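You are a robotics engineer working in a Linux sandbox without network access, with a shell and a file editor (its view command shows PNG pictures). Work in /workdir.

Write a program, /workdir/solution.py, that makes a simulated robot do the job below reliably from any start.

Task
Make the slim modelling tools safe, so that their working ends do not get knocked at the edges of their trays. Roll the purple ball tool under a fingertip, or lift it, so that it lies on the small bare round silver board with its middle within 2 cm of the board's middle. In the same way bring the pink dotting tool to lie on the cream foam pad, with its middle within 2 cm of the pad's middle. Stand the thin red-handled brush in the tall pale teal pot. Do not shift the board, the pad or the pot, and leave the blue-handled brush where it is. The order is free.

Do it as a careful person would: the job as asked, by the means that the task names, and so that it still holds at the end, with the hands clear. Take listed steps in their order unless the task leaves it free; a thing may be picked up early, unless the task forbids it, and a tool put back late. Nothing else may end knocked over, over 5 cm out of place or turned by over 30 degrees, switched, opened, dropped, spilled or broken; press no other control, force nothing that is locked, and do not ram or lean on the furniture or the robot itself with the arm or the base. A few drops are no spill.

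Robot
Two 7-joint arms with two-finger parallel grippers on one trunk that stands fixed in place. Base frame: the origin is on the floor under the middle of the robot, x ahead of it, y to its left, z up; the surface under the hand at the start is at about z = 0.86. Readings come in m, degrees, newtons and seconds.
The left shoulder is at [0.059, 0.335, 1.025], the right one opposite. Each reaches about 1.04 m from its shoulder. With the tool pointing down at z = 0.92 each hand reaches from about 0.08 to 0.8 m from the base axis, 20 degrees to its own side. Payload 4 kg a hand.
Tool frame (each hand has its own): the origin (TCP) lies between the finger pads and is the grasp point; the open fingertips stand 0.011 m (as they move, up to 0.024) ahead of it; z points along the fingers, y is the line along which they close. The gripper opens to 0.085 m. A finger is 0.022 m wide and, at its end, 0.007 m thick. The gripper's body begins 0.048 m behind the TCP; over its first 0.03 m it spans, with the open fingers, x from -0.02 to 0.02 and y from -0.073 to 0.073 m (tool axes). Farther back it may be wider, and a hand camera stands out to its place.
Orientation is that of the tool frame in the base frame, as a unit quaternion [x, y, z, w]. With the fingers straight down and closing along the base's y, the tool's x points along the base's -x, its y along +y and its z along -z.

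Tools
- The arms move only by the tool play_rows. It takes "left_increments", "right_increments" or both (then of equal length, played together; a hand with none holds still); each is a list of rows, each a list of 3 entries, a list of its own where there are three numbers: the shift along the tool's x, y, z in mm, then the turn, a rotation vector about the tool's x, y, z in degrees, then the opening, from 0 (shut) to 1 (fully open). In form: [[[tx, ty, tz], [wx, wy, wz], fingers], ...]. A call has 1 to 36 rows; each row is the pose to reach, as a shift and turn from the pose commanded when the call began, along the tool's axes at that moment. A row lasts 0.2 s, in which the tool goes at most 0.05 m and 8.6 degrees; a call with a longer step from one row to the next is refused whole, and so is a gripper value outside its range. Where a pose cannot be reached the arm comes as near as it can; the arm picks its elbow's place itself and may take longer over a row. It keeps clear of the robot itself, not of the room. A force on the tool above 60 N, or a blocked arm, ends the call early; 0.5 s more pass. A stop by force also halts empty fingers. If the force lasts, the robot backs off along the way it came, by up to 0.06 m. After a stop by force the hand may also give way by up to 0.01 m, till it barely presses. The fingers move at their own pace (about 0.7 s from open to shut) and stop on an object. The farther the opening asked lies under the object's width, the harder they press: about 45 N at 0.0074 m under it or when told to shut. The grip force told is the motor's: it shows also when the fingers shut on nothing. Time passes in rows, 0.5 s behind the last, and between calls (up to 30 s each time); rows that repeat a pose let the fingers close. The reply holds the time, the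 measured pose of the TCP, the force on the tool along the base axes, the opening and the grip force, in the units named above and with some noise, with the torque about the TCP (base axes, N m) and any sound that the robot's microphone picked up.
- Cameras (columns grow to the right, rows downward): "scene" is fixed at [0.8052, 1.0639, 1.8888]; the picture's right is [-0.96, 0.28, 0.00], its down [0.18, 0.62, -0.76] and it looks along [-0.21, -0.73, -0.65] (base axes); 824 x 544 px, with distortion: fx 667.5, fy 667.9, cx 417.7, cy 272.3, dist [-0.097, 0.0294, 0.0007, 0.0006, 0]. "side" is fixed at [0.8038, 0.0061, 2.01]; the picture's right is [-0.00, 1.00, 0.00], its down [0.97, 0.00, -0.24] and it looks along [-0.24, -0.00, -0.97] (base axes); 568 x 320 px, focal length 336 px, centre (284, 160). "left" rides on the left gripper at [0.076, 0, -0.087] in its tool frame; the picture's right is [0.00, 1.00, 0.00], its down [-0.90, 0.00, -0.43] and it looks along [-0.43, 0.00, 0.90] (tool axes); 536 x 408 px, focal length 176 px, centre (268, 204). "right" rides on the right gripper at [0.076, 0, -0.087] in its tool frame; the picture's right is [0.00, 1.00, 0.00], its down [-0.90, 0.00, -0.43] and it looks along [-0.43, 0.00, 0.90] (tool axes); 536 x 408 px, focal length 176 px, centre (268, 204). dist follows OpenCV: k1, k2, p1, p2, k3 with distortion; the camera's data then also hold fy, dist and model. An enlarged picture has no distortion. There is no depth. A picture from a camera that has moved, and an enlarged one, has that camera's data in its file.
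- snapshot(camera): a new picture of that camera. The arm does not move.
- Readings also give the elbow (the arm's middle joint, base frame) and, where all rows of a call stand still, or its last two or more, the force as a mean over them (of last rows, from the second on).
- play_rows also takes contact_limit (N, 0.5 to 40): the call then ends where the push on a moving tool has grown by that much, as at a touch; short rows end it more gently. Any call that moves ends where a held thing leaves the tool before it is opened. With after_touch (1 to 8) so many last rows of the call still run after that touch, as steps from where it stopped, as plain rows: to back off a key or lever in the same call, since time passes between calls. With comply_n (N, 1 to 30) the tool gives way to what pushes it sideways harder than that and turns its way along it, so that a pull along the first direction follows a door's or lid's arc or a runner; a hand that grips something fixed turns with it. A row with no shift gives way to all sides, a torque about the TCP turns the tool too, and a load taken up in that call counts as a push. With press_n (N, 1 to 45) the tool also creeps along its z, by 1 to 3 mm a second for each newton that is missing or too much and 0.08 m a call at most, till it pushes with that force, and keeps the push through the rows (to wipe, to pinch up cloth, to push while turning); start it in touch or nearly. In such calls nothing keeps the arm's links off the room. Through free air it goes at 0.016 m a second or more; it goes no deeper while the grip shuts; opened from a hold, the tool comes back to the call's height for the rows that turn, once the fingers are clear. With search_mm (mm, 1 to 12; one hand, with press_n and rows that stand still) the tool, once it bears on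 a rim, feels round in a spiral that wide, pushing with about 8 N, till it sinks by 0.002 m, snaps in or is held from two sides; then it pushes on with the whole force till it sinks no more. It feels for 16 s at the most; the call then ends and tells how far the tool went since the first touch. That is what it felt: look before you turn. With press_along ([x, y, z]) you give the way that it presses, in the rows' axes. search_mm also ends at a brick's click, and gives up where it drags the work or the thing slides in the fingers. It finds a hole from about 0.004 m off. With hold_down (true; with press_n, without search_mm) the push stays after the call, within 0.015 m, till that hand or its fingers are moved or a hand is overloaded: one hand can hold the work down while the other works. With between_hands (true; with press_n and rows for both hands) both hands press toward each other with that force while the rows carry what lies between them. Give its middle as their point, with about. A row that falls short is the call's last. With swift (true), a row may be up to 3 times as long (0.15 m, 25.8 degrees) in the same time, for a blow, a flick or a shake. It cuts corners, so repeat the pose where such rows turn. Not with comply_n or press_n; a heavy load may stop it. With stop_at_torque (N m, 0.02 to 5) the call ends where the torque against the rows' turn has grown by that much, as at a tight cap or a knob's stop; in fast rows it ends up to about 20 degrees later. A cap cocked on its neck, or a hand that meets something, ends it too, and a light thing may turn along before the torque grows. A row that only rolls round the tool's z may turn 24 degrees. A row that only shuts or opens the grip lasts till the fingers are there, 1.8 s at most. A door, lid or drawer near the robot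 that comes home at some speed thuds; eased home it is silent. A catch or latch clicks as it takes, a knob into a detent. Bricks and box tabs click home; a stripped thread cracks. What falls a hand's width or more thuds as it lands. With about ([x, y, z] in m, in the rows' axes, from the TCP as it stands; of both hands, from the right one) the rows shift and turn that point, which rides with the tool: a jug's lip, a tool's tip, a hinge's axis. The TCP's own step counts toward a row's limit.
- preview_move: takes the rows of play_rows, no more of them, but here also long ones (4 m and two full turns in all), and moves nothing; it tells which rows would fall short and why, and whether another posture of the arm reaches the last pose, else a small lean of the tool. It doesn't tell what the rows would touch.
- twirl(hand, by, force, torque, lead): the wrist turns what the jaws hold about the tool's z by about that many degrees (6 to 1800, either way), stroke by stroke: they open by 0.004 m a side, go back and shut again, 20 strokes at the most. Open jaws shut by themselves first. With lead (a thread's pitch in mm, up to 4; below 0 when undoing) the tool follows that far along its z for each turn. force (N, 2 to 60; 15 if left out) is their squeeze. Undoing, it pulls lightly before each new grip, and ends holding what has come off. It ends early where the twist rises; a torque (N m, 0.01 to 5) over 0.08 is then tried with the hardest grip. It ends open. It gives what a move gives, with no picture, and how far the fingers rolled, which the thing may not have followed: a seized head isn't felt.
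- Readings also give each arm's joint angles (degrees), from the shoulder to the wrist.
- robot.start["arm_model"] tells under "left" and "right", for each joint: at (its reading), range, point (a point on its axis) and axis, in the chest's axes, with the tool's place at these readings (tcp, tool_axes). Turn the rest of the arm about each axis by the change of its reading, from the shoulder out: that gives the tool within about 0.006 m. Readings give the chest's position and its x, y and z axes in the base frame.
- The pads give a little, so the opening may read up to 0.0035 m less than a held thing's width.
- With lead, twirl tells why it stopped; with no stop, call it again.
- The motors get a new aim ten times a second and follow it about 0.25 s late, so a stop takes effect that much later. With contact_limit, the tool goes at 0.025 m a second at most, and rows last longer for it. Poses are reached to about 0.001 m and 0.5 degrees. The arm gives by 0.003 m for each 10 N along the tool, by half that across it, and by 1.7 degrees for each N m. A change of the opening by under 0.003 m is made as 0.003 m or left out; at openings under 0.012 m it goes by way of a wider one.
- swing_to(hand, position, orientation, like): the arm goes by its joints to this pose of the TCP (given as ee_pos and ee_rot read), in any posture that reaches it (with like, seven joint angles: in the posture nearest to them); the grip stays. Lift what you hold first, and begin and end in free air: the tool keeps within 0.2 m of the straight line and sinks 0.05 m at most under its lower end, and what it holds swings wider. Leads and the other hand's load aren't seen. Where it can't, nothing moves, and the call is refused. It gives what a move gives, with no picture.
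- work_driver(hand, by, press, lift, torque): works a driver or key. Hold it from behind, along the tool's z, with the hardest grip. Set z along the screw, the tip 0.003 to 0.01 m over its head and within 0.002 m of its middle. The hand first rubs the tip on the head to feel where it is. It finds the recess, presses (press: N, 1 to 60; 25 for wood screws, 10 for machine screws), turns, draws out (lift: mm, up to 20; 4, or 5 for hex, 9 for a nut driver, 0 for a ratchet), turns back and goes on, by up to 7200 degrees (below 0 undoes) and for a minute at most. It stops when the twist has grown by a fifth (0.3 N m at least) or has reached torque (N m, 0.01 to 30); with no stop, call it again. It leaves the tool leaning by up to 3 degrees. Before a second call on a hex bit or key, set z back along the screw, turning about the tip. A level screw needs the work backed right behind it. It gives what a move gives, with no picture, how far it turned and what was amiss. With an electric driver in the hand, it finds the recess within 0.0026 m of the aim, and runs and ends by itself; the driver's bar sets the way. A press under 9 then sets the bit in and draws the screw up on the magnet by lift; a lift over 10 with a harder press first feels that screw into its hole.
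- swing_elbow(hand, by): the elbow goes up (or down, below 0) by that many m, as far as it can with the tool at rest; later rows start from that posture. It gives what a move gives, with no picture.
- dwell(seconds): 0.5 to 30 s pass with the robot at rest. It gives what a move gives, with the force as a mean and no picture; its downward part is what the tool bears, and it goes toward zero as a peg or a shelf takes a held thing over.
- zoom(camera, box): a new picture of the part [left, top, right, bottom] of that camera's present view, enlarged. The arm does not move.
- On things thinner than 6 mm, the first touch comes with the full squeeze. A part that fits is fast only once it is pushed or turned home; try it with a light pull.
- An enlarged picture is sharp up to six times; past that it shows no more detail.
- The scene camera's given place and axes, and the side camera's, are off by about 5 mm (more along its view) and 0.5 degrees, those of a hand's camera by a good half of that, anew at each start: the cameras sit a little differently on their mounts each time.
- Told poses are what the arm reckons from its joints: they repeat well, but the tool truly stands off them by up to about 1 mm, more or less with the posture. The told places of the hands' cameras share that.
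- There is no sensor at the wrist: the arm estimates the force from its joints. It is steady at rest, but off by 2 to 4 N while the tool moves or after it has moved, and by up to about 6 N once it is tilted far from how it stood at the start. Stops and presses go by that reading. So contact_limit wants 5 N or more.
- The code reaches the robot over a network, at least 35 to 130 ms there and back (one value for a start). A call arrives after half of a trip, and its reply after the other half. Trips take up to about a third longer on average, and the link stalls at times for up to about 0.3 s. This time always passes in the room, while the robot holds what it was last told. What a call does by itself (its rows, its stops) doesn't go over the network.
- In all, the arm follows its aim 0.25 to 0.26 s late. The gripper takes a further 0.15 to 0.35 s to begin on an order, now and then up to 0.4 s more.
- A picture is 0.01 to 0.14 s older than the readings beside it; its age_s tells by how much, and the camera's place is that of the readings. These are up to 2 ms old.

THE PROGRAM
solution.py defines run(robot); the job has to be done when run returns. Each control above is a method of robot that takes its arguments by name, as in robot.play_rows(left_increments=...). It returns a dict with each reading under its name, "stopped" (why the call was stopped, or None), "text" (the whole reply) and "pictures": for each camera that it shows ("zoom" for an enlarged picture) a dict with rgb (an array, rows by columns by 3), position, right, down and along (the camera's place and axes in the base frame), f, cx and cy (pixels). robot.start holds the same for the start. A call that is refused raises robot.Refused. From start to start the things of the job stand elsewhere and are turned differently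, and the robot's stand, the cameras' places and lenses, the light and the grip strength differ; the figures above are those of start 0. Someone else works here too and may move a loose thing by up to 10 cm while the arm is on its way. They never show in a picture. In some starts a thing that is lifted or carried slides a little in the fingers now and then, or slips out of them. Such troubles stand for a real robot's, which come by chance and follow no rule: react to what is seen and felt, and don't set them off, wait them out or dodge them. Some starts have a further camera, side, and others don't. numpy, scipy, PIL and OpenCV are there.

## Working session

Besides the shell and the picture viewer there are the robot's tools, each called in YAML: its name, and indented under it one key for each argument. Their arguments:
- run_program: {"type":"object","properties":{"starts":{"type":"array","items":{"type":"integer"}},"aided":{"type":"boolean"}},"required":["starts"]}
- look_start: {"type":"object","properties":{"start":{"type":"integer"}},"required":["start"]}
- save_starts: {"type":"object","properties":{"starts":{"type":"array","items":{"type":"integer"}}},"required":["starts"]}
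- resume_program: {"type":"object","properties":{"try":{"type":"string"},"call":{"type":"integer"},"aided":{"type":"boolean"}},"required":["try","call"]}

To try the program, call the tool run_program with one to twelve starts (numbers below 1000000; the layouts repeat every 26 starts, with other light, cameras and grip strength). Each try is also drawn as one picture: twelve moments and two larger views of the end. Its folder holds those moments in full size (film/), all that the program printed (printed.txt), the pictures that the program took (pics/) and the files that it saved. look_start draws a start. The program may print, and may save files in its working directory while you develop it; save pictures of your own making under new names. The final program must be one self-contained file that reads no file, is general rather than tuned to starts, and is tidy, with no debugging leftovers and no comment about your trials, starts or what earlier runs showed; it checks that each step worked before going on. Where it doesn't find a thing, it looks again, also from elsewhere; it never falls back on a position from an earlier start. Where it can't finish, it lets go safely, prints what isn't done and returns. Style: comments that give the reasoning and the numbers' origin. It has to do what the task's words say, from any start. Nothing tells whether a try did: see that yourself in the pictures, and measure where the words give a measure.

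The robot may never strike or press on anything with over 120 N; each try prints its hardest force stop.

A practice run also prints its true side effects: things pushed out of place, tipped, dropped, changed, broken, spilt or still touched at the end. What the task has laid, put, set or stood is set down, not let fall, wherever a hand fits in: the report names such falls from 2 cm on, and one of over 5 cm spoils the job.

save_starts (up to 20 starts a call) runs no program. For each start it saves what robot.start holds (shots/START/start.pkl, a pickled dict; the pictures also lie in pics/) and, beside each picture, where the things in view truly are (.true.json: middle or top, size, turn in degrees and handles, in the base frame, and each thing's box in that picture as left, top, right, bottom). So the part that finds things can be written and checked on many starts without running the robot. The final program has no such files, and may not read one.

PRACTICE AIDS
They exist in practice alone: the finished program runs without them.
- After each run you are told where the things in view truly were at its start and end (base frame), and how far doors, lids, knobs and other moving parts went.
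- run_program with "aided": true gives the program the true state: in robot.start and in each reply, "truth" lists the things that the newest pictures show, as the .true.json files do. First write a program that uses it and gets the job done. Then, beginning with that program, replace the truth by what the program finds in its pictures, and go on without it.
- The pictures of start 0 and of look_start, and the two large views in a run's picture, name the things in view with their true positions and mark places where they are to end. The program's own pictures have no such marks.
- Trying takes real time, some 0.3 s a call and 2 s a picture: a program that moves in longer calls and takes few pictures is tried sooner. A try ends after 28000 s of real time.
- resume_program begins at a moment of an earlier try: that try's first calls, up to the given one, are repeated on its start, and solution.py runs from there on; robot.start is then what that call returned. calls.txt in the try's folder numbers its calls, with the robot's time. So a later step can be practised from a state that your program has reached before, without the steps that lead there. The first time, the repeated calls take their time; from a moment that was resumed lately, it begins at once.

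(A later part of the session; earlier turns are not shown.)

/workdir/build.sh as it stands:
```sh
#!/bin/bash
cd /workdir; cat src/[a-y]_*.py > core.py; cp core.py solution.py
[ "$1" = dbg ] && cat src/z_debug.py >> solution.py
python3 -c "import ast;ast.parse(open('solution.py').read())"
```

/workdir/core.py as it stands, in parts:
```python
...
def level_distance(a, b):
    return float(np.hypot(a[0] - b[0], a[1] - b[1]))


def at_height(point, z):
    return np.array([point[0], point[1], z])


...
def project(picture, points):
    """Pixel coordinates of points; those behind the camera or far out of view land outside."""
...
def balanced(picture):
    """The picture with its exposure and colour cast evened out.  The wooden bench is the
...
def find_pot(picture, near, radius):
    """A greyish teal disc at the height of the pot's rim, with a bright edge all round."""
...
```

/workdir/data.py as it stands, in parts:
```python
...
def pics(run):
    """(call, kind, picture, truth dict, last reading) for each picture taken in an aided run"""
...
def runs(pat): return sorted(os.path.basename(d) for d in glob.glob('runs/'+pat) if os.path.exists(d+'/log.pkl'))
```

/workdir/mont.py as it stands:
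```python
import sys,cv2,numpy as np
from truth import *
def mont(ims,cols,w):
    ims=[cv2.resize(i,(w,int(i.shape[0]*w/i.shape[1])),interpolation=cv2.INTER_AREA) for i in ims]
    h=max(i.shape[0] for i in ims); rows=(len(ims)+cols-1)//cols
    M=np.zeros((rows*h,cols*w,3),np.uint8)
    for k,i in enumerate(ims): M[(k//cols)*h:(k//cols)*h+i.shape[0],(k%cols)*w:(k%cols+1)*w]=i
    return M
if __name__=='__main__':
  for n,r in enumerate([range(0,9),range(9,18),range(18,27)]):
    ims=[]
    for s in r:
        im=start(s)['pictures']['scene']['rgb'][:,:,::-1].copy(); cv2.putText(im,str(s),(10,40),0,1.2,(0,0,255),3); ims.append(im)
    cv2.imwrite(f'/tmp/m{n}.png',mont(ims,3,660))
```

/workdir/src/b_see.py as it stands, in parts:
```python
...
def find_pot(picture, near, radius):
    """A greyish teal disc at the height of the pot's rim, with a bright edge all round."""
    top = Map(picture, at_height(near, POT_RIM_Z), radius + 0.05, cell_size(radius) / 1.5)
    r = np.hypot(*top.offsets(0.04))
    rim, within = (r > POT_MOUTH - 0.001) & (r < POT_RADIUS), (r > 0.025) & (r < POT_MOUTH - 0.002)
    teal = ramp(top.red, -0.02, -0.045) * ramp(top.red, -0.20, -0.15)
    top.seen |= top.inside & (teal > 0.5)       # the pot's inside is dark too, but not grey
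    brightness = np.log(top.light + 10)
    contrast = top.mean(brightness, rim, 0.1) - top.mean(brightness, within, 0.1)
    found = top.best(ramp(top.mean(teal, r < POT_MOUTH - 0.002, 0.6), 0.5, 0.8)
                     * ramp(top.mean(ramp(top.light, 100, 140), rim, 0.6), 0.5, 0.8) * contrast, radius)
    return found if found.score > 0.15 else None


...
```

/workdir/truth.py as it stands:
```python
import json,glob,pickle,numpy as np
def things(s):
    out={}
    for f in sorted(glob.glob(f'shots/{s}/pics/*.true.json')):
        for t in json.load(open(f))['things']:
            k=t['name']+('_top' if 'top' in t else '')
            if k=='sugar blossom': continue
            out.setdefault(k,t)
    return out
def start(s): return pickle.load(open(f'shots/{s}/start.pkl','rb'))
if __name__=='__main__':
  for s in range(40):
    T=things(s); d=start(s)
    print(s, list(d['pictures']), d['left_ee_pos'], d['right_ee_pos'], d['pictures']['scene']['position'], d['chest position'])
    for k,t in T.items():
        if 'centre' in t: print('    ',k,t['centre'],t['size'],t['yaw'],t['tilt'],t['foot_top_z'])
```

```bash
cd /workdir && cat src/e_job.py
```

```text
# ---------------------------------------------------------------------------------------------
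# The job
# ---------------------------------------------------------------------------------------------

CENTRED = 0.011         # the task allows 2 cm, and a look may be off by 5 mm
ATTEMPTS = 12           # looks for one step; each but the last may be followed by a try


@dataclass(frozen=True)
class Thing:
    """Something to look for: its finder, the height at which it is seen, how far it reaches from
    its middle, and the least score with which a close look counts."""
    name: str
    find: object
    z: float
    radius: float
    sure: float


def lying(slim, ground):
    return Thing(slim.name, lambda picture, near, radius: find_slim(picture, slim, near, radius),
                 ground + slim.radius, slim.length / 2, 0.8)


BALL, DOTTER, RED_BRUSH = lying(BALL_TOOL, TRAY_Z), lying(DOTTING_TOOL, TRAY_Z), lying(BRUSH, BENCH_Z)
BOARD = Thing("board", find_board, TRAY_Z, BOARD_RADIUS, 0.6)
PAD = Thing("pad", find_pad, TRAY_Z, np.hypot(*PAD_SIZE) / 2, 0.6)
POT = Thing("pot", find_pot, POT_RIM_Z, POT_RADIUS, 0.33)
WORKSPACE, WORKSPACE_RADIUS = np.array([0.55, -0.05, BENCH_Z]), 0.65     # all that the arms reach


class Job:
    """The steps of the job.  Each returns True if it finds its thing in place, and else has a try."""

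    def __init__(self, robot):
        self.robot = robot
        self.hands = [Hand(robot, "left"), Hand(robot, "right")]
        self.hand = None            # the one at work; the other is parked
        self.seen = {}              # where each thing was last seen
        self.turntable = None
        self.brush_is_up = False
        self.carried = None
        self.balked = []            # stations of the lying brush at which a pinch has failed
        self.first_views = [balanced(robot.start["pictures"][camera])
                            for camera in ("side", "left", "right", "scene") if camera in robot.start["pictures"]]

    # Finding things

    def go_over(self, place):
        """Bring the camera of the nearer arm over a place; the arm at work goes on if it is as good."""
        hand = min(self.hands, key=lambda h: level_distance(h.shoulder, place) - 0.04 * (h is self.hand))
        if self.hand and self.hand.holding:
            hand = self.hand
        elif self.hand and (self.hand is not hand or hand.twisted):
            self.hand.park()
        self.hand = hand
        # A held brush hangs lower than the fingers, and a standing one is taller than the cake.
        height = TRAVEL_Z + 0.03 * self.brush_is_up + 0.06 * (hand.holding and self.carried is RED_BRUSH)
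        view = hand.view_of(place, height)
        hand.rise(height)
        if hand.pose.pitch < -5:        # turning while tipped back would overbend the wrist
            hand.move(hand.drawn_in(Pose(hand.position, hand.pose.facing)))
        if not hand.holding and not hand.can_follow([view]):
            hand.park()
        hand.move(view)
        return hand

    def wide_views(self):
        """The first pictures, then new ones from the fixed cameras and from along the bench."""
        yield from self.first_views
        if self.hand and not self.hand.holding:
            self.hand.park()
        for camera in ("side", "scene"):
            if camera in self.robot.start["pictures"]:
                yield balanced(self.robot.snapshot(camera=camera)["pictures"][camera])
        for x, y in ((0.45, -0.2), (0.72, -0.2), (0.5, -0.55), (0.72, 0.2), (0.45, 0.2)):
            yield self.go_over(np.array([x, y, BENCH_Z])).snapshot()

    def guesses(self, thing, near):
        """Where a thing may be: where it was last seen, then wherever a wide view suggests.  A
        tray is sought near its tool only, as other pale things stand about."""
        if thing in self.seen:
            yield self.seen[thing].middle
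        middle, radius = (WORKSPACE, WORKSPACE_RADIUS) if near is None else (near, 0.22)
        for picture in self.wide_views():
            found = thing.find(picture, at_height(middle, thing.z), radius)
            if found:
                yield found.middle

    def sight(self, thing, picture, near, radius):
        """The thing in a close picture, if it is clearly there."""
        found = thing.find(picture, near, radius)
        if found is None or found.score < thing.sure:
            return None
        self.seen[thing] = found
        return found

    def locate(self, thing, near=None):
        """Find a thing by a close look from above.  Returns it and the picture."""
        tried = []
        for guess in self.guesses(thing, near):
            guess = at_height(guess, thing.z)
            while all(level_distance(guess, place) > 0.03 for place in tried):
                tried.append(guess)
                if min(level_distance(guess, hand.shoulder) for hand in self.hands) > 0.9:
                    break
                picture = self.go_over(guess).look(guess, 0.17)
                found = self.sight(thing, picture, guess, 0.14)
                if found is None:
                    break
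                if level_distance(found.middle, guess) < 0.06:
                    return found, picture
                guess = found.middle        # it may be cut off at the picture's edge
        raise Trouble(f"the {thing.name} was not found")

    def cylinders(self):
        """The tall things seen so far, as upright cylinders."""
        shapes = []
        if self.turntable:      # its foot with the cake's board over it, its plate, and the cake
            middle = self.turntable.middle
            shapes += [(middle, 0.100, BENCH_Z, BENCH_Z + 0.083), (middle, PLATE_RADIUS, *PLATE_Z),
                       (middle, 0.080, BENCH_Z, BENCH_Z + 0.183)]
        if POT in self.seen:
            shapes.append((self.seen[POT].middle, POT_RADIUS, BENCH_Z, POT_RIM_Z))
            if self.brush_is_up:
                shapes.append((self.seen[POT].middle, 0.10, POT_RIM_Z + 0.03, POT_FLOOR_Z + 0.2))
        return shapes

    def settle(self, found, slim):
        """Set a lying thing's height: on a tray, on the bench, or leaning from one to the other."""
        stations = np.linspace(-0.5, 0.5, 41) * slim.length
        points = found.middle + stations[:, None] * unit(found.azimuth)
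        over_tray = np.zeros(len(points), bool)
        if BOARD in self.seen:
            over_tray |= np.hypot(*(points - self.seen[BOARD].middle)[:, :2].T) < BOARD_RADIUS
        if PAD in self.seen:
            pad = self.seen[PAD]
            offsets = (points - pad.middle) @ np.array([unit(pad.azimuth), unit(pad.azimuth + 90)]).T
            over_tray |= (abs(offsets) < np.array(PAD_SIZE) / 2).all(axis=1)
        share = 1 / (1 + abs(stations[over_tray]).min() / stations[-1]) if over_tray.any() else 0
        found.middle = at_height(found.middle, BENCH_Z + share * (TRAY_Z - BENCH_Z) + slim.radius)

    # Taking and laying down

    def pick_up(self, thing, found, grasp_for, opening, slack):
        """Pinch a lying thing.  `grasp_for` gives the pose for a sighting of it.  A touch up to
        `slack` short of that pose is taken to be the ground that the thing lies on."""
        hand = self.hand
        hand.set_fingers(opening)
        hand.move(*approach(hand, grasp_for(found))[:2])
        again = self.sight(thing, hand.look(found.middle, thing.radius + 0.04, calibrate=True), found.middle, 0.04)
        turned = again and wrap(again.azimuth - found.azimuth, 180)
        if again is None or level_distance(again.middle, found.middle) > 0.015 or abs(turned) > 8:
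            raise Trouble(f"the {thing.name} is no longer where it was")
        grasp = grasp_for(Found(again.middle, found.azimuth + turned, again.score))
        hand.move(grasp.backed(HOVER))
        if hand.feel(grasp) > slack:
            raise Missed("the fingers met something on the way down")
        hand.set_fingers(0)
        if not hand.holding:
            raise Missed(f"the fingers missed the {thing.name}")
        self.carried = thing

    def let_go(self, opening):
        """Open the fingers a little and draw them back."""
        if self.carried:
            self.seen[self.carried] = Found(self.hand.position, 0, 0)
        self.carried = None
        self.hand.set_fingers(opening)
        self.hand.move(self.hand.pose.backed(HOVER))

    def recover(self):
        """After trouble: take what is held back by the way it came and lay it down there, or,
        if that way is barred, lower it where it is."""
        hand = self.hand
        if hand and hand.holding:
            taken_at, *way = hand.trail or [hand.pose]
            with suppress(Trouble):
                hand.move(*reversed(way))
            with suppress(Trouble):
                if hand.holding:
                    hand.feel(hand.pose.moved(UP * (taken_at.position[2] - hand.position[2])))
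                    self.let_go(0.018)
        if self.carried:        # it lies about where it slipped
            self.seen[self.carried], self.carried = Found(hand.position, 0, 0), None

    # The two modelling tools

    def centre_tool(self, tool, slim, tray):
        found, picture = self.locate(tool)
        place = self.sight(tray, picture, found.middle, 0.08)
        if place is None:
            place, picture = self.locate(tray, found.middle)
            found = self.sight(tool, picture, found.middle, 0.03) or self.locate(tool)[0]
        if level_distance(found.middle, place.middle) < CENTRED:
            return True
        self.settle(found, slim)
        hand = self.hand
        # On the pad the tool is laid lengthwise, which keeps its ends farthest from the edges.
        turn = wrap(place.azimuth - found.azimuth, 180) if tray is PAD else 0

        def grasp(sighting, flip):
            return pinch(sighting.middle, sighting.middle[2] - slim.radius + TOOL_GAP, sighting.azimuth + flip)

        def merit(flip):
            route = approach(hand, grasp(found, flip))
            roll = wrap(found.azimuth + flip + turn / 2 - hand.heading(route[-1]))
            return route_clearance(hand, route, gripper_points(TOOL_OPENING), self.cylinders()), -abs(roll)

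        flip = max((0, 180), key=merit)
        # It might lie on a tray that has not been seen yet, 12 mm higher than supposed.
        self.pick_up(tool, found, lambda sighting: grasp(sighting, flip), TOOL_OPENING, slack=0.015)
        hand.move(pinch(hand.position, TRAY_Z + TOOL_GAP + LIFT, hand.pose.facing))
        facing = hand.pose.facing + turn
        for _ in range(3):
            goal = pinch(place.middle, TRAY_Z + TOOL_GAP + 0.0005, facing)
            hand.move(goal.moved(UP * LIFT))
            again = self.sight(tray, hand.look(place.middle, 0.15), place.middle, 0.05)
            if again and level_distance(again.middle, place.middle) < 0.012:
                break
            place = again or self.locate(tray, place.middle)[0]
        else:
            raise Trouble(f"the {tray.name} cannot be made out under the hand")
        hand.feel(pinch((again.middle + place.middle) / 2, TRAY_Z + TOOL_GAP + 0.0005, facing))
        self.let_go(0.020)
        return False

    # The brush

    def stand_brush(self):
        pot, picture = self.locate(POT)
        self.brush_is_up = brush_stands(picture, pot)
        if self.brush_is_up:
            return True
        views = [self.hand.snapshot()]
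        brush, picture = self.locate(RED_BRUSH)
        self.settle(brush, BRUSH)
        views.append(self.hand.snapshot())
        self.find_turntable(brush, [picture, *views])
        hand, cylinders, floor = self.hand, self.cylinders(), Floor([picture], brush, 0.17, 0.001)

        def by_room(grasps):
            rooms = {grasp: grasp.room(hand, brush, cylinders, floor) for grasp in grasps}
            return sorted(rooms.items(), key=lambda pair: pair[0].awkwardness - pair[1]
                          + 0.01 * self.balked.count(pair[0].station))

        grasp, room = by_room(STANDING_GRASPS)[0]
        if room > 0.014 and grasp.station not in self.balked:
            for route, way in standing_routes(hand, brush, grasp, pot, cylinders):
                if hand.can_follow(approach(hand, grasp.pose(brush)) + route + way[1:]):
                    self.take_brush(brush, grasp)
                    self.put_in_pot(pot, route, grasp.held(brush, grasp.station), grasp.pitch)
                    return False
        floor_around = Floor(views, brush, 0.5, 0.003)
        for grasp, room in by_room(FETCHING_GRASPS):
            # The hand's outline is known to 2 mm, and the turntable's place to 3 mm.  So where
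            # nothing is better, a grasp short of room by less than that is tried by feel.
            if room < -0.004 or not hand.can_follow(approach(hand, grasp.pose(brush))):
                continue
            for place, route in islice(fetching_routes(hand, brush, grasp, cylinders, floor_around), 4):
                if hand.can_follow(approach(hand, grasp.pose(brush)) + route + [grasp.pose(place)]):
                    self.take_brush(brush, grasp)
                    hand.move(hand.pose.moved(UP * LIFT), *route[1:])
                    hand.feel(grasp.pose(place))
                    self.let_go(grasp.opening)
                    self.seen[RED_BRUSH], self.balked = place, []
                    return False
        hand.park()
        raise Trouble("the hand has no room to take the red brush")

    def find_turntable(self, brush, views):
        """It matters only where it is near the brush or the pot; the best view of it counts."""
        if self.turntable is None:
            between = (brush.middle + self.seen[POT].middle) / 2
            sightings = [find_turntable(view, between, 0.45) for view in views + self.first_views]
            self.turntable = max(filter(None, sightings), key=lambda found: found.score, default=None)
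        if self.turntable:
            closer = find_turntable(views[0], self.turntable.middle, 0.04)
            if closer and closer.score > 0.7:
                self.turntable = closer

    def take_brush(self, brush, grasp):
        try:
            # The slack allows for the cutting mat, but not for the blue brush.
            self.pick_up(RED_BRUSH, brush, grasp.pose, grasp.opening, slack=0.005)
        except Missed:
            self.balked.append(grasp.station)
            raise

    def put_in_pot(self, pot, route, pinched, taken_angle):
        """Carry the pinched brush along a route to the pot and stand it in there.

        The brush may slide or pivot in the fingers on the way.  So its handle's length is measured
        while it still lies level; later, only its true angle makes it seem that long again."""
        hand, facing = self.hand, route[-1].facing
        _, length = find_handle(hand.snapshot(), hand.pose, pinched, taken_angle)
        if abs(length - BRUSH.length) > 0.02:
            raise Trouble("the brush is not in the fingers as it was meant to be")
        hand.move(hand.pose.moved(UP * LIFT), *route[1:])
        for _ in range(4):
            picture = hand.snapshot()
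            handles = {a: find_handle(picture, hand.pose, pinched, a) for a in taken_angle + np.arange(-15, 26)}
            # Against another background the length may seem 6 mm off though nothing has moved.
            angle = min(handles, key=lambda a: abs(handles[a][1] - length) - 0.006 * (a == taken_angle))
            end, seeming_length = handles[angle]
            # Held nearer than 11 cm to its end, it would take the fingers into the pot.
            if abs(seeming_length - length) > 0.007 or np.linalg.norm(end - pinched) < 0.11:
                raise Trouble("the brush has shifted too far in the fingers")
            again = self.sight(POT, hand.look(pot.middle, 0.10), pot.middle, 0.06)
            steady = again and level_distance(again.middle, pot.middle) < 0.02
            pot = again or self.locate(POT)[0]
            before, over, inside, down = into_pot(pot, end, angle, facing)
            if steady and abs(before.pitch - hand.pose.pitch) < 5:
                break
            hand.move(hand.drawn_in(before))
        else:
            raise Trouble("the pot cannot be made out under the hand")
        hand.move(over)
        # Near the end of the way down, a touch is the pot's floor.
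        if hand.feel(inside) > 0 or hand.feel(down) > 0.03:
            raise Trouble("the brush met something on its way into the pot")
        if not find_pot(hand.look(pot.middle, 0.07), pot.middle, 0.02):
            raise Trouble("the pot is not round the brush")
        self.brush_is_up = True
        self.let_go(0.030)

    # Seeing it through

    def see_through(self, step):
        """Repeat a step till a look finds it done.  Returns the number of tries, or None."""
        for tries in range(ATTEMPTS):
            try:
                if step():
                    return tries
            except (Trouble, self.robot.Refused) as trouble:
                print(f"trying again, as {trouble}")
                self.recover()
        return None


def run(robot):
    job = Job(robot)
    for hand in job.hands:
        hand.park()
    steps = {"centring the ball tool on its board": lambda: job.centre_tool(BALL, BALL_TOOL, BOARD),
             "centring the dotting tool on its pad": lambda: job.centre_tool(DOTTER, DOTTING_TOOL, PAD),
             "standing the red brush in its pot": job.stand_brush}
    # Someone may move a thing after its step, so go round till a whole round needs no try.
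    for _ in range(3):
        tries = {name: job.see_through(step) for name, step in steps.items()}
        if not any(tries.values()):
            break
    if job.hand:
        job.hand.park()
    for name, count in tries.items():
        if count is None:
            print(f"NOT DONE: {name}")
```

```bash
cd /workdir && cat src/z_debug.py src/z_stage.py src/z_fake.py lg.py zs.py data.py res.py t_potfeat.py; ls runs | tail -20
```

```text
# ===== development only =====
import pickle as _pk, time as _time, traceback as _tb
_NOTES = []
class _Proxy:
    def __init__(self, robot):
        self._r = robot; self.start = robot.start; self.Refused = robot.Refused; self.n = 0; self.log = []
    def __getattr__(self, name):
        f = getattr(self._r, name)
        def call(**kw):
            self.n += 1
            try:
                r = f(**kw)
            except self.Refused as e:
                print(f"  [{self.n}] REFUSED {name} {str(e)[:150]}"); raise
            self.log.append((self.n, name, kw, {k: ({c: {a: b for a, b in p.items() if a != "rgb"} for c, p in v.items()} if k == "pictures" else v) for k, v in r.items()}))
            if r.get("stopped") and "left the tool" not in r["stopped"]:
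                print(f"  [{self.n}] STOP {r['stopped'][:90]}")
            if name == "preview_move" and "every row is in reach" not in r["text"]:
                _note("preview no: " + r["text"][:200].replace("\n", " "))
            return r
        return call
def _note(s): _NOTES.append(f"{_P[0].n:3d} {s}")
_P = [None]
def _f(x):
    if isinstance(x, Found): return f"({x.middle[0]:.4f},{x.middle[1]:.4f},{x.middle[2]:.3f} az{x.azimuth:.0f} s{x.score:.2f})"
    if isinstance(x, np.ndarray): return str(np.round(x, 4))
    return str(x)
def _wrap(owner, name, fmt):
    g = owner[name] if isinstance(owner, dict) else getattr(owner, name)
    def w(*a, **k):
        r = g(*a, **k); _note(fmt(r, *a)); return r
    if isinstance(owner, dict): owner[name] = w
    else: setattr(owner, name, w)
def _before(name, fmt):
    g = getattr(Job, name)
    def w(*a, **k):
        _note(fmt(*a)); return g(*a, **k)
    setattr(Job, name, w)
_wrap(Job, "sight", lambda r, j, t, *a: f"sight {t.name} {_f(r)}")
_wrap(Job, "find_turntable", lambda r, j, *a: f"turntable {_f(j.turntable)}")
_ip = into_pot
def into_pot(pot, end, angle, facing):
    import sys
    f = sys._getframe(1)
    if f.f_code.co_name == "put_in_pot": _note(f"held end {_f(end)} angle {angle} len {f.f_locals['length']:.4f} {f.f_locals['seeming_length']:.4f}")
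    return _ip(pot, end, angle, facing)
_fp = find_pot
_wrap(globals(), "finger_offset", lambda r, *a: f"finger_offset {r * 1000:.1f}")
_wrap(globals(), "brush_stands", lambda r, *a: f"stands {r}")
_before("take_brush", lambda j, b, g: f"take {g} clear {g.clearance(j.hand, b, j.cylinders()) * 1000:.0f} route " + " ".join(f"[{p.position[0]:.2f} {p.position[1]:.2f} {p.position[2]:.2f} f{wrap(p.facing):.0f}]" for p in _route()))
def _route():
    import sys
    f = sys._getframe(1)
    while "route" not in f.f_locals: f = f.f_back
    return f.f_locals["route"]
_run = run
def run(robot):
    p = _P[0] = _Proxy(robot)
    try:
        _run(p)
    except Exception:
        print("CRASH", _tb.format_exc()[-600:])
    finally:
        _pk.dump(p.log, open("log.pkl", "wb")); open("notes.txt", "w").write("\n".join(_NOTES) + "\n")

# ===== staging: the robot first lays the three things in awkward places =====
_rng = np.random.default_rng(int(_time.time()))
_st = Job.see_through; _state = {}
def _stage(job):
    for tool, slim, tray in ((BALL, BALL_TOOL, BOARD), (DOTTER, DOTTING_TOOL, PAD)):
        found, picture = job.locate(tool); place = job.sight(tray, picture, found.middle, .08); hand = job.hand
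        az = wrap(found.azimuth, 180)
        job.pick_up(tool, found, lambda s: pinch(s.middle, TRAY_Z + TOOL_GAP, az + wrap(s.azimuth - az, 180)), TOOL_OPENING, .015)
        hand.move(hand.pose.moved(UP * LIFT))
        if tool is BALL:
            d = _rng.choice([75, 100, -60]); r = _rng.uniform(.085, .115); target = place.middle + r * unit(d); facing = wrap(d + _rng.choice([0, 45, 90]), 180)
        else:
            r = _rng.uniform(.07, .10); target = place.middle + r * unit(_rng.choice([0, 180])); facing = _rng.choice([0, 40, 80])
        _note(f"STAGE {tool.name} r {r:.3f} facing {facing}")
        hand.move(pinch(target, TRAY_Z + LIFT, facing)); hand.feel(pinch(target, TRAY_Z + .003, facing)); job.let_go(.02); job.seen[tool] = found
    brush, picture = job.locate(RED_BRUSH); hand = job.hand
    g = BrushGrasp(.13, abs(wrap(brush.azimuth)) > 90, 10)
    job.take_brush2 = job.pick_up(RED_BRUSH, brush, g.pose, g.opening, .005)
    new = Found(brush.middle + _rng.uniform(.03, .09) * unit(_rng.uniform(90, 150)), brush.azimuth + _rng.uniform(-40, 40), 0)
    _note(f"STAGE brush {_f(new)}")
    hand.move(hand.pose.moved(UP * LIFT), g.pose(new).moved(UP * LIFT)); hand.feel(g.pose(new).moved(UP * .008)); job.let_go(.02)
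    job.seen.clear()
def _see(self, step):
    if not _state:
        _state[1] = 1; _stage(self); _note("STAGED")
    return _st(self, step)
Job.see_through = _see
_sr = standing_routes
def standing_routes(hand, brush, grasp, pot, cylinders):
    if 2 not in _state:
        _state[2] = 1; pot.middle += _rng.uniform(0.05, 0.10) * unit(_rng.uniform(60, 300)); _note(f"FAKE pot {_f(pot)}")
    return _sr(hand, brush, grasp, pot, cylinders)

# ===== staging: the first sighting of each tray, tool and the pot is displaced, as if it were moved afterwards =====
_rng = np.random.default_rng(int(_time.time()))
_loc = Job.locate; _done = {}
def _fake_locate(self, thing, near=None):
    found, picture = _loc(self, thing, near)
    _done[thing] = _done.get(thing, 0) + 1
    if _done[thing] == (2 if thing is POT else 1) and thing in (POT, BALL, RED_BRUSH):
        az = _rng.uniform(0, 360) if thing is not RED_BRUSH else _rng.uniform(60, 180)
        if thing is POT: az = _rng.uniform(90, 270)
        found.middle = found.middle + _rng.uniform(0.05, 0.10) * unit(az); _note(f"FAKE {thing.name} {_f(found)}")
    return found, picture
Job.locate = _fake_locate
_pu = Job.pick_up
def _fake_pick(self, thing, *a, **k):
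    _pu(self, thing, *a, **k)
    tray = {BALL: BOARD, DOTTER: PAD}.get(thing)
    if tray and tray not in _done:
        _done[tray] = 1
        self.seen[tray].middle += _rng.uniform(0.05, 0.10) * unit(_rng.uniform(0, 360)); _note(f"FAKE {tray.name} {_f(self.seen[tray])}")
Job.pick_up = _fake_pick
import sys,glob,pickle,numpy as np
KEY = {"ball tool": "ball", "small cake board": "board", "dotting tool": "dot", "drying pad": "pad", "dusting brush": "brush", "glue brush": "blue", "brush pot": "pot"}
def rundir(n): return (glob.glob(f'runs/{n}') or glob.glob(f'runs/{n}*'))[0]
def load(n): return pickle.load(open(rundir(n)+'/log.pkl','rb'))
def truth(r):
    out={}
    for t in r.get('truth') or []:
        if t['name'] in KEY and 'centre' in t and not (t['name']=='drying pad' and t['centre'][2]>0.867): out[KEY[t['name']]]=t
    return out
if __name__=='__main__':
    L=load(sys.argv[1]); a,b=(int(sys.argv[2]),int(sys.argv[3])) if len(sys.argv)>2 else (0,9999)
    last={}
    for n,name,kw,r in L:
        side=kw.get('hand') or kw.get('camera') or ('left' if 'left_increments' in kw else 'right')
        s=f'{n:3d} {name[:5]} {side[0]}'
        if name=='play_rows':
            s+=f" t{r['time_s']} p{np.round(r[side+'_ee_pos'],4)} w{r[side+'_width']} F{r[side+'_wrist_force']}"+(' feel' if 'contact_limit' in kw else '')
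        if r.get('stopped'): s+=' STOP '+r['stopped']
        ch=''
        for k,t in truth(r).items():
            v=(tuple(t['centre']),t['yaw'],t['tilt'])
            if last.get(k)!=v: ch+=f' | {k} {v}'; last[k]=v
        if a<=n<=b and (ch or len(sys.argv)>4 or 'feel' in s or 'STOP' in s): print(s+ch)
import sys,glob,cv2
from mont import mont
from lg import rundir; d=rundir(sys.argv[1])
fs=sorted(f for f in glob.glob(d+'/pics/*.png') if not f.split('/')[-1].startswith('000'))
if len(sys.argv)>2: fs=fs[int(sys.argv[2]):int(sys.argv[3]) if len(sys.argv)>3 else None]
ims=[]
for f in fs:
    im=cv2.imread(f); im=cv2.copyMakeBorder(im,0,max(0,408-im.shape[0]),0,max(0,536-im.shape[1]),cv2.BORDER_CONSTANT)
    cv2.putText(im,f.split('/')[-1][:-4],(5,25),0,.9,(0,0,255),2); ims.append(im)
cols=5 if len(ims)>12 else 4 if len(ims)>6 else 3
cv2.imwrite('/tmp/z.png',mont(ims,cols,1600//cols)); print(len(fs))
import glob,json,pickle,os,numpy as np,cv2
from lg import load,truth,rundir
def pics(run):
    """(call, kind, picture, truth dict, last reading) for each picture taken in an aided run"""
    d=rundir(run); L=load(run)
    fs=sorted(f for f in glob.glob(d+'/pics/*.png') if not os.path.basename(f).startswith('000'))
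    T={}; last=None; k=0
    for n,name,kw,r in L:
        T={**T,**truth(r)}
        if name in('play_rows','swing_to'): last=r
        if 'pictures' in r and r['pictures']:
            p=dict(list(r['pictures'].values())[0]); p['rgb']=cv2.imread(fs[k])[:,:,::-1].copy(); k+=1
            yield n,name,kw,p,dict(T),last
def runs(pat): return sorted(os.path.basename(d) for d in glob.glob('runs/'+pat) if os.path.exists(d+'/log.pkl'))
"""short verdicts from the last truth in aided runs"""
import sys,numpy as np
from lg import *
from data import runs
from col import T2
for run in runs(sys.argv[1]):
    T={}; T0=T2(int(run.split('start')[1])%26); T0={KEY[k]:v for k,v in T0.items() if k in KEY}
    for n,name,kw,r in load(run): T.update(truth(r))
    d=lambda a,b:round(1000*np.hypot(*np.subtract(a['centre'],b['centre'])[:2]))
    print(run,'ball',d(T['ball'],T['board']),'dot',d(T['dot'],T['pad']),'brush',d(T['brush'],T['pot']),T['brush']['centre'][2],'shifted',[d(T[k],T0[k]) for k in('board','pad','pot','blue') if k in T and k in T0],'calls',n)
import sys,core as c,numpy as np,cv2
from data import *
from col import T2
from truth import start
from mont import mont
ims=[];F={}
def feat(p,pot,tag):
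    u=c.project(p,c.at_height(pot,c.POT_RIM_Z))
    if not((u>25).all() and (u<np.array(p['rgb'].shape[1::-1])-25).all()): return
    p=c.balanced(p); f=c.find_pot(p,pot,0.03)
    if f is None: return
    top=c.Map(p,f.middle,0.06,0.001); r=top.off_middle
    rim=(r>.033)&(r<.036); w=(r>.022)&(r<.030); core=r<.02
    F.setdefault(tag,[]).append([np.median(top.red[rim]),np.median(top.yellow[rim]),np.median(top.light[rim]),np.median(top.red[w]),np.median(top.light[w]),np.median(top.red[core]),np.median(top.light[core])])
    if len(F[tag])%5==1: ims.append((tag,np.clip(top.rgb,0,255).astype(np.uint8)[:,:,::-1].copy()))
for run in runs('00[78]*'):
    for n,name,kw,p,T,last in pics(run):
        if 'pot' in T and kw['camera'] in('left','right'): feat(p,T['pot']['centre'],name[:4]+('H' if p['along'][2]<-0.85 else 'T'))
for s in range(60):
    for cam,p in start(s)['pictures'].items(): feat(p,T2(s)['brush pot']['centre'],cam)
for k,v in F.items():
    v=np.array(v); print(k,len(v)); 
    for nm,col in zip('rimred rimyel rimlight wred wlight corered corelight'.split(),v.T): print('   ',nm,np.percentile(col,[0,5,50,95,100]).round(2),end='')
    print()
ims.sort(key=lambda x:x[0])
for t,i in ims: cv2.putText(i,t,(2,12),0,.45,(0,0,255),1)
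cv2.imwrite('/tmp/z.png',mont([i for t,i in ims],12,121))
012_start29
012_start30
012_start31
012_start32
012_start33
012_start34
012_start37
012_start40
012_start44
012_start50
013_start52
013_start55
013_start58
013_start61
014_start52
014_start55
014_start58
014_start64
014_start65
014_start68
```

```bash
cd /workdir && cat > t_potlook.py <<'E'
import sys,core as c,numpy as np,cv2
from data import *
from mont import mont
ims=[]
for run in runs(sys.argv[1]):
    for n,name,kw,p,T,last in pics(run):
        if name!='zoom' or 'pot' not in T or last is None: continue
        side=kw['camera']
        if last[side+'_width']>0.012 or last[side+'_width']<0.002: continue
        pot=c.at_height(T['pot']['centre'],c.POT_RIM_Z)
        if last[side+'_ee_pos'][2]<1.0: continue
        u=c.project(p,pot)
        ins=(u>0).all() and (u<np.array(p['rgb'].shape[1::-1])).all()
        pb=c.balanced(p)
        f=c.find_pot(pb,pot,0.06)
        e=None if f is None else c.level_distance(f.middle,pot)*1000
        print(run,n,ins,None if f is None else (round(f.score,2),round(e,1)),'cam',np.round(p['position']-pot,3))
        if f is None or f.score<float(sys.argv[2]):
            im=np.clip(pb['rgb'],0,255).astype(np.uint8)[:,:,::-1].copy(); cv2.circle(im,tuple(int(v) for v in u),3,(0,0,255),-1)
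            im=cv2.copyMakeBorder(im,0,max(0,536-im.shape[0]),0,max(0,536-im.shape[1]),cv2.BORDER_CONSTANT)
            cv2.putText(im,f'{run[-7:]} {n} {f and round(f.score,2)}',(5,25),0,.9,(0,0,255),2); ims.append(im)
cv2.imwrite('/tmp/z.png',mont(ims[:15],5,320))
E
./build.sh dbg; python3 t_potlook.py '01[34]*' 0.4
```

```text
013_start52 43 False None cam [0.042 0.347 0.242]
013_start52 45 False None cam [0.116 0.386 0.241]
013_start52 122 True (0.61, 2.2) cam [-0.03   0.109  0.205]
013_start52 126 True (0.55, 3.0) cam [-0.025  0.093  0.068]
013_start55 27 False None cam [0.127 0.685 0.241]
013_start55 29 False None cam [0.076 0.624 0.242]
013_start55 56 False None cam [0.026 0.447 0.242]
013_start55 58 False None cam [0.029 0.383 0.241]
013_start55 129 True (0.54, 1.0) cam [-0.066 -0.098  0.206]
013_start55 133 True (0.52, 1.0) cam [-0.053 -0.079  0.067]
013_start58 48 False None cam [0.133 0.245 0.241]
013_start58 50 False None cam [0.145 0.318 0.241]
013_start58 130 True (0.61, 0.0) cam [-0.049  0.103  0.207]
013_start58 134 True (0.47, 1.0) cam [-0.041  0.087  0.065]
013_start61 53 False None cam [0.126 0.168 0.242]
013_start61 55 False None cam [0.153 0.258 0.241]
013_start61 181 True (0.52, 4.1) cam [-0.008 -0.103  0.238]
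013_start61 185 True (0.58, 2.2) cam [-0.005 -0.084  0.099]
014_start55 151 True (0.51, 1.0) cam [-0.043 -0.204  0.206]
014_start55 155 True (0.55, 2.8) cam [ 0.027 -0.112  0.301]
014_start55 157 True (0.28, 3.2) cam [ 0.024 -0.009  0.301]
014_start55 172 True (0.75, 2.2) cam [ 0.08  -0.12   0.314]
014_start55 211 True (0.53, 1.0) cam [-0.067 -0.098  0.206]
014_start55 215 True (0.51, 1.0) cam [-0.052 -0.079  0.066]
014_start58 175 True (0.63, 0.0) cam [-0.087 -0.086  0.205]
014_start58 179 True (0.61, 2.2) cam [-0.055  0.036  0.3  ]
014_start58 181 True (0.35, 2.2) cam [0.025 0.002 0.301]
014_start58 184 True (0.53, 1.0) cam [-0.009 -0.117  0.206]
014_start58 188 True (0.46, 1.0) cam [-0.005 -0.096  0.068]
014_start64 312 True (0.56, 1.0) cam [-0.09  -0.173  0.205]
014_start64 316 True (0.53, 3.6) cam [ 0.007 -0.094  0.3  ]
014_start64 318 True (0.32, 3.6) cam [ 0.023 -0.004  0.3  ]
014_start64 320 True (0.48, 7.1) cam [ 0.013 -0.036  0.301]
014_start64 323 True (0.57, 1.0) cam [-0.077 -0.091  0.205]
014_start64 327 True (0.52, 1.0) cam [-0.061 -0.076  0.067]
014_start65 157 True (0.45, 3.2) cam [-0.07  -0.159  0.205]
014_start65 160 True (0.5, 2.2) cam [-0.036 -0.113  0.203]
014_start65 164 True (0.49, 4.5) cam [-0.027 -0.094  0.066]
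014_start68 156 True (0.56, 1.0) cam [-0.083  0.058  0.206]
014_start68 159 True (0.61, 0.0) cam [-0.049  0.103  0.206]
014_start68 163 True (0.48, 2.2) cam [-0.04   0.085  0.068]
```

View /tmp/z.png

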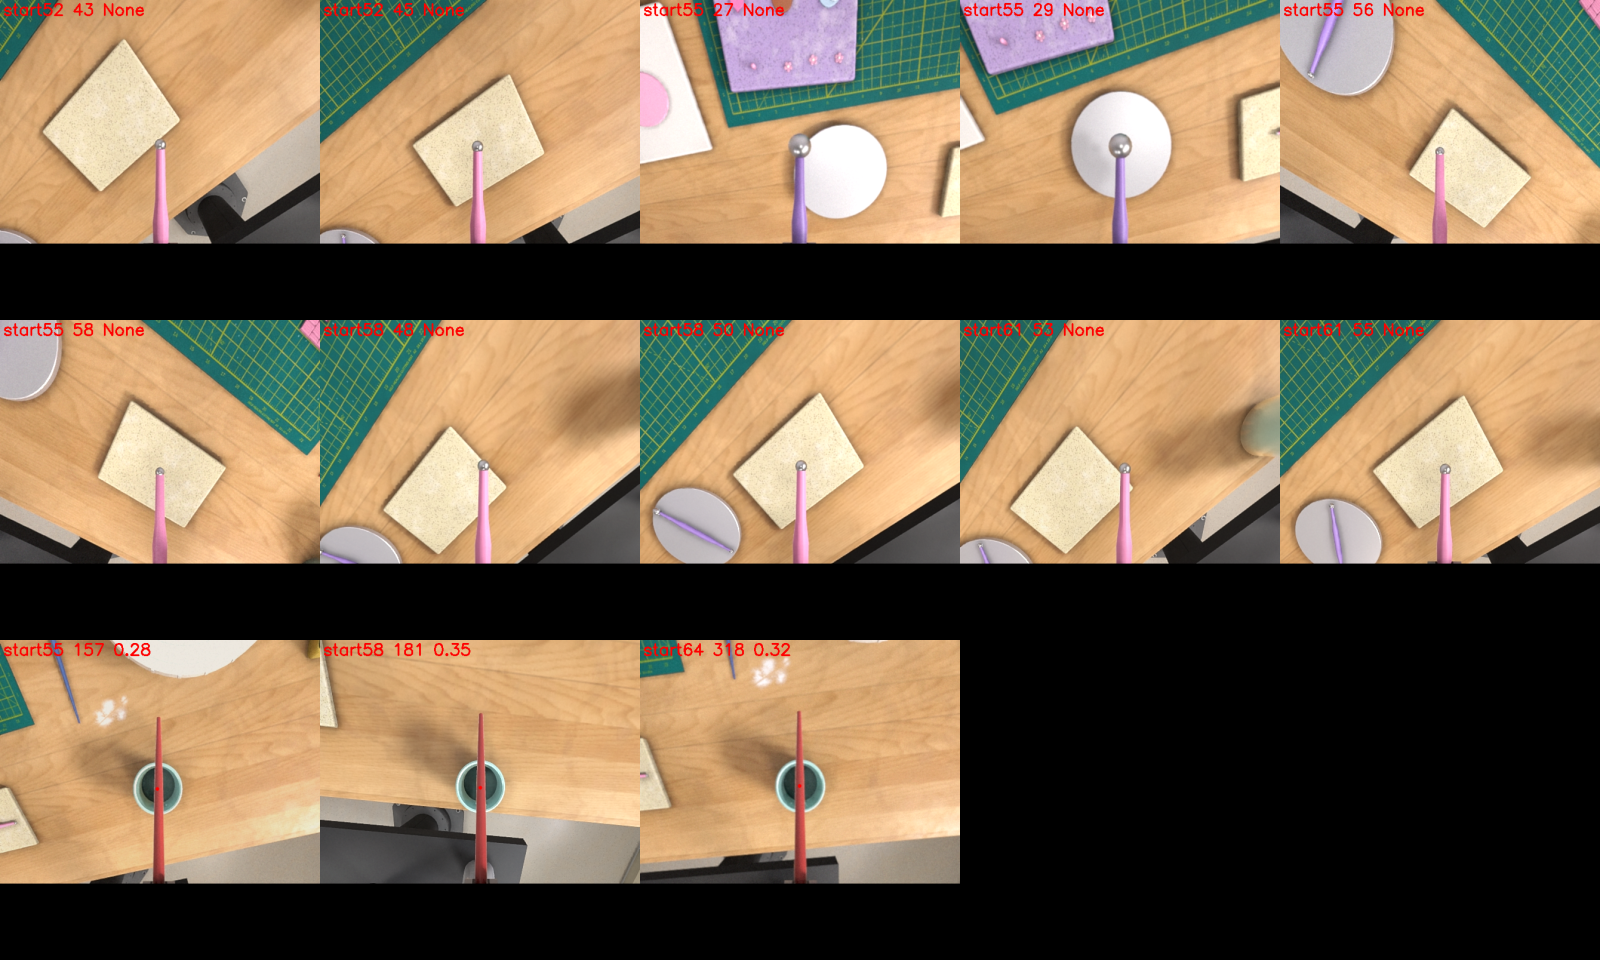

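```bash
cd /workdir && python3 - <<'E'
p='src/b_see.py'; s=open(p).read()
s=s.replace("""    top.seen |= top.inside & (teal > 0.5)       # the pot's inside is dark too, but not grey
""","""    top.seen |= top.inside & (teal > 0.5)       # the pot's inside is dark too, but not grey
    top.seen &= top.magenta < 0.08              # the red brush may be in front of it
""")
open(p,'w').write(s)
E
./build.sh dbg; python3 t_potlook.py '01[0234]*' 0.42 | grep -v False | awk '{print $1,$2,$4,$5}' | sort -k3 | head -20; cat t_all.py
```

```text
012_start30 98 (0.34, 6.7)
012_start32 98 (0.45, 3.6)
014_start58 188 (0.47, 1.0)
012_start37 97 (0.47, 4.1)
012_start28 71 (0.48, 3.6)
013_start58 134 (0.49, 1.0)
012_start29 96 (0.49, 2.2)
012_start34 99 (0.49, 4.1)
014_start68 163 (0.5, 2.2)
014_start55 151 (0.51, 1.0)
014_start65 160 (0.51, 2.2)
012_start34 94 (0.51, 4.1)
014_start65 164 (0.51, 4.5)
014_start65 157 (0.52, 3.2)
013_start55 133 (0.53, 1.0)
014_start55 215 (0.53, 1.0)
012_start31 72 (0.53, 2.0)
014_start64 316 (0.53, 3.6)
014_start58 184 (0.54, 1.0)
014_start64 327 (0.54, 1.0)
import sys,core as c,numpy as np,cv2,pickle
from data import *
from col import T2
from truth import start
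from multiprocessing import Pool
cv2.setNumThreads(1)
NM={'ball':'ball tool','dot':'dotting tool','brush':'dusting brush','board':'small cake board','pad':'drying pad','pot':'brush pot'}
TH={'ball':c.BALL,'dot':c.DOTTER,'brush':c.RED_BRUSH,'board':c.BOARD,'pad':c.PAD,'pot':c.POT,'tt':c.TURNTABLE}
def test(tag,cam,p,T,T0,keys):
    out=[]; p=c.balanced(p)
    for k in keys:
        if k=='tt': mid=np.array(T0['drying pad']['centre'])+[.255,-.465,0]
        else:
            t=T.get(k) or T0[NM[k]]; mid=np.array(t['centre'])-(0.03*c.unit(t['yaw']) if k=='brush' else 0)
            if k in('ball','dot','brush') and mid[2]>.88: continue
        u=c.project(p,c.at_height(mid,TH[k].z)); vis=bool((u>10).all() and (u<np.array(p['rgb'].shape[1::-1])-10).all())
        f=TH[k].find(p,np.array([.55,-.1,0]),.65)
        out.append((tag,cam,k,vis,None if f is None else (c.level_distance(f.middle,mid),f.score,f.middle[:2].round(2).tolist())))
    return out
def one(j):
    keys=sys.argv[1].split(',')
    if isinstance(j,int): return sum((test(j,cam,p,{},T2(j),keys) for cam,p in start(j)['pictures'].items()),[])
    s=int(j.split('start')[1])%26
    return sum((test(f'{j}:{n}',name[:4]+('' if kw['camera'] in('left','right') else kw['camera']),p,T,T2(s),keys) for n,name,kw,p,T,last in pics(j)),[])
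if __name__=='__main__':
    jobs=list(range(int(sys.argv[2])))+(runs(sys.argv[3]) if len(sys.argv)>3 else [])
    R=sum(Pool(2).map(one,jobs,1),[]); pickle.dump(R,open('/tmp/R.pkl','wb'))
    for k in sys.argv[1].split(','):
        for cam in sorted({r[1] for r in R}):
            X=[r for r in R if r[2]==k and r[1]==cam]; ok=[r[4] for r in X if r[4] and r[4][0]<.04]; bad=[r for r in X if r[4] and r[4][0]>=.04]
            q=lambda a,d:np.percentile(a,[0,5,50,95,100]).round(d).tolist() if len(a) else []
            print(k,cam,'n',len(X),'vis',sum(r[3] for r in X),'ok',len(ok),'score',q([o[1] for o in ok],2)[:3],'err',q([o[0]*1000 for o in ok],0)[2:],'bad',len(bad),[(r[0],round(r[4][1],2),r[4][2]) for r in sorted(bad,key=lambda r:-r[4][1])[:3]])
```

```bash
cd /workdir && sed -i "s/,'tt':c.TURNTABLE}/}/" t_all.py && python3 t_potlook.py '012_start30' 0.42; python3 t_potlook.py '012_start3[027]' 0.5 >/dev/null; timeout 550 python3 t_all.py pot 80 '01[024]*'
```

```text
012_start30 94 True (0.58, 4.1) cam [ 0.039 -0.108  0.205]
012_start30 98 True (0.34, 6.7) cam [ 0.032 -0.096  0.059]
```

View /tmp/z.png

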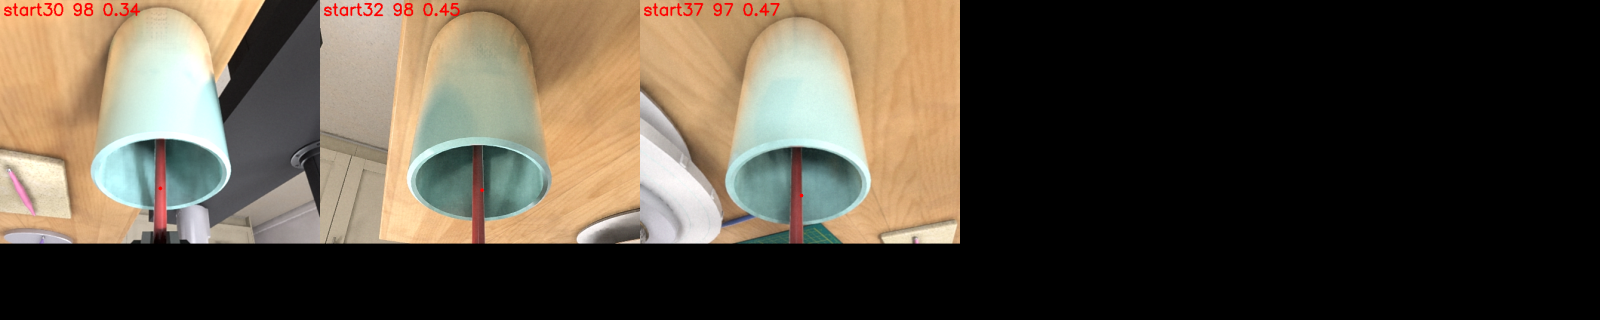

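```bash
cd /workdir && (python3 t_all.py pot 52 '012_start3*' > /tmp/pot.txt 2>&1 &) ; cat runs/014_start64/notes.txt | head -80; cat runs/014_start64/printed.txt | head -40
```

```text
  6 sight ball tool (0.4427,0.3405,0.877 az283 s0.98)
  6 sight board (0.4037,0.3345,0.872 az0 s0.93)
 10 finger_offset -0.9
 10 sight ball tool (0.4426,0.3444,0.877 az282 s0.98)
 14 STAGE ball tool r 0.092 facing 30.0
 22 sight dotting tool (0.4040,-0.0185,0.877 az270 s0.98)
 22 sight pad (0.4512,-0.0185,0.872 az90 s0.84)
 26 finger_offset -1.0
 26 sight dotting tool (0.4048,-0.0171,0.877 az270 s0.99)
 30 STAGE dotting tool r 0.094 facing 80
 40 sight red brush (0.6571,-0.2465,0.864 az1 s0.99)
 44 finger_offset -0.3
 44 sight red brush (0.6590,-0.2461,0.864 az1 s0.95)
 47 STAGE brush (0.6430,-0.2200,0.864 az13 s0.00)
 52 STAGED
 57 sight ball tool (0.4543,0.2585,0.877 az30 s0.99)
 60 sight ball tool (0.4507,0.2538,0.877 az30 s0.99)
 60 sight board None
 63 sight board (0.4027,0.3333,0.872 az0 s0.89)
 63 sight ball tool (0.4512,0.2568,0.877 az30 s0.99)
 67 finger_offset -0.7
 67 sight ball tool (0.4508,0.2545,0.865 az30 s0.98)
 75 sight ball tool (0.4548,0.2560,0.877 az210 s0.98)
 75 sight board None
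 78 sight board (0.4027,0.3333,0.872 az0 s0.88)
 78 sight ball tool (0.4510,0.2575,0.877 az30 s0.98)
 82 finger_offset -0.9
 82 sight ball tool (0.4511,0.2544,0.865 az30 s0.98)
 90 sight ball tool (0.4500,0.2535,0.877 az30 s0.98)
 90 sight board None
 93 sight board (0.4027,0.3333,0.872 az0 s0.89)
 93 sight ball tool (0.4509,0.2569,0.877 az30 s0.98)
 97 finger_offset -0.8
 97 sight ball tool (0.4507,0.2543,0.865 az30 s0.98)
105 sight ball tool (0.4500,0.2532,0.877 az30 s0.98)
105 sight board None
108 sight board (0.4027,0.3333,0.872 az0 s0.89)
108 sight ball tool (0.4509,0.2570,0.877 az30 s0.99)
112 finger_offset -0.9
112 sight ball tool (0.4509,0.2543,0.865 az30 s0.98)
120 sight ball tool (0.4543,0.2560,0.877 az210 s0.98)
120 sight board None
123 sight board (0.4027,0.3333,0.872 az0 s0.89)
123 sight ball tool (0.4508,0.2568,0.877 az30 s0.98)
127 finger_offset -0.8
127 sight ball tool (0.4509,0.2543,0.865 az30 s0.98)
135 sight ball tool (0.4525,0.2549,0.877 az30 s0.98)
135 sight board None
138 sight board (0.4027,0.3333,0.872 az0 s0.88)
138 sight ball tool (0.4510,0.2570,0.877 az30 s0.98)
142 finger_offset -0.9
142 sight ball tool (0.4510,0.2544,0.865 az30 s0.98)
150 sight ball tool (0.4500,0.2533,0.877 az30 s0.98)
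150 sight board None
153 sight board (0.4027,0.3333,0.872 az0 s0.88)
153 sight ball tool (0.4510,0.2569,0.877 az30 s0.98)
157 finger_offset -0.6
157 sight ball tool (0.4510,0.2544,0.865 az30 s0.98)
165 sight ball tool (0.4501,0.2538,0.877 az30 s0.98)
165 sight board None
168 sight board (0.4027,0.3333,0.872 az0 s0.89)
168 sight ball tool (0.4511,0.2575,0.877 az30 s0.98)
172 finger_offset -0.9
172 sight ball tool (0.4508,0.2542,0.865 az30 s0.98)
180 sight ball tool (0.4546,0.2560,0.877 az210 s0.98)
180 sight board None
183 sight board (0.4027,0.3333,0.872 az0 s0.88)
183 sight ball tool (0.4512,0.2570,0.877 az30 s0.98)
187 finger_offset -0.9
187 sight ball tool (0.4509,0.2543,0.865 az30 s0.98)
195 sight ball tool (0.4545,0.2559,0.877 az210 s0.98)
195 sight board None
198 sight board (0.4027,0.3333,0.872 az0 s0.89)
198 sight ball tool (0.4510,0.2570,0.877 az30 s0.98)
202 finger_offset -0.8
202 sight ball tool (0.4511,0.2545,0.865 az30 s0.98)
210 sight ball tool (0.4500,0.2536,0.877 az30 s0.98)
210 sight board None
213 sight board (0.4027,0.3333,0.872 az0 s0.89)
213 sight ball tool (0.4507,0.2568,0.877 az30 s0.98)
  [69] STOP stopped in row 14 (left hand): the force on the tool changed by as much as was asked; the 
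trying again, as the fingers missed the ball tool
  [84] STOP stopped in row 14 (left hand): the force on the tool changed by as much as was asked; the 
trying again, as the fingers missed the ball tool
  [99] STOP stopped in row 15 (left hand): the force on the tool changed by as much as was asked; the 
trying again, as the fingers missed the ball tool
  [114] STOP stopped in row 14 (left hand): the force on the tool changed by as much as was asked; the 
trying again, as the fingers missed the ball tool
  [129] STOP stopped in row 14 (left hand): the force on the tool changed by as much as was asked; the 
trying again, as the fingers missed the ball tool
  [144] STOP stopped in row 14 (left hand): the force on the tool changed by as much as was asked; the 
trying again, as the fingers missed the ball tool
  [159] STOP stopped in row 14 (left hand): the force on the tool changed by as much as was asked; the 
trying again, as the fingers missed the ball tool
  [174] STOP stopped in row 13 (left hand): the force on the tool changed by as much as was asked; the 
trying again, as the fingers missed the ball tool
  [189] STOP stopped in row 14 (left hand): the force on the tool changed by as much as was asked; the 
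trying again, as the fingers missed the ball tool
  [204] STOP stopped in row 13 (left hand): the force on the tool changed by as much as was asked; the 
trying again, as the fingers missed the ball tool
  [219] STOP stopped in row 13 (left hand): the force on the tool changed by as much as was asked; the 
trying again, as the fingers missed the ball tool
  [234] STOP stopped in row 14 (left hand): the force on the tool changed by as much as was asked; the 
trying again, as the fingers missed the ball tool
  [348] STOP stopped in row 13 (left hand): the force on the tool changed by as much as was asked; the 
trying again, as the fingers missed the ball tool
  [363] STOP stopped in row 14 (left hand): the force on the tool changed by as much as was asked; the 
trying again, as the fingers missed the ball tool
  [378] STOP stopped in row 14 (left hand): the force on the tool changed by as much as was asked; the 
trying again, as the fingers missed the ball tool
  [393] STOP stopped in row 13 (left hand): the force on the tool changed by as much as was asked; the 
trying again, as the fingers missed the ball tool
  [408] STOP stopped in row 14 (left hand): the force on the tool changed by as much as was asked; the 
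trying again, as the fingers missed the ball tool
  [423] STOP stopped in row 14 (left hand): the force on the tool changed by as much as was asked; the 
trying again, as the fingers missed the ball tool
  [438] STOP stopped in row 14 (left hand): the force on the tool changed by as much as was asked; the 
trying again, as the fingers missed the ball tool
  [453] STOP stopped in row 14 (left hand): the force on the tool changed by as much as was asked; the 
trying again, as the fingers missed the ball tool
```

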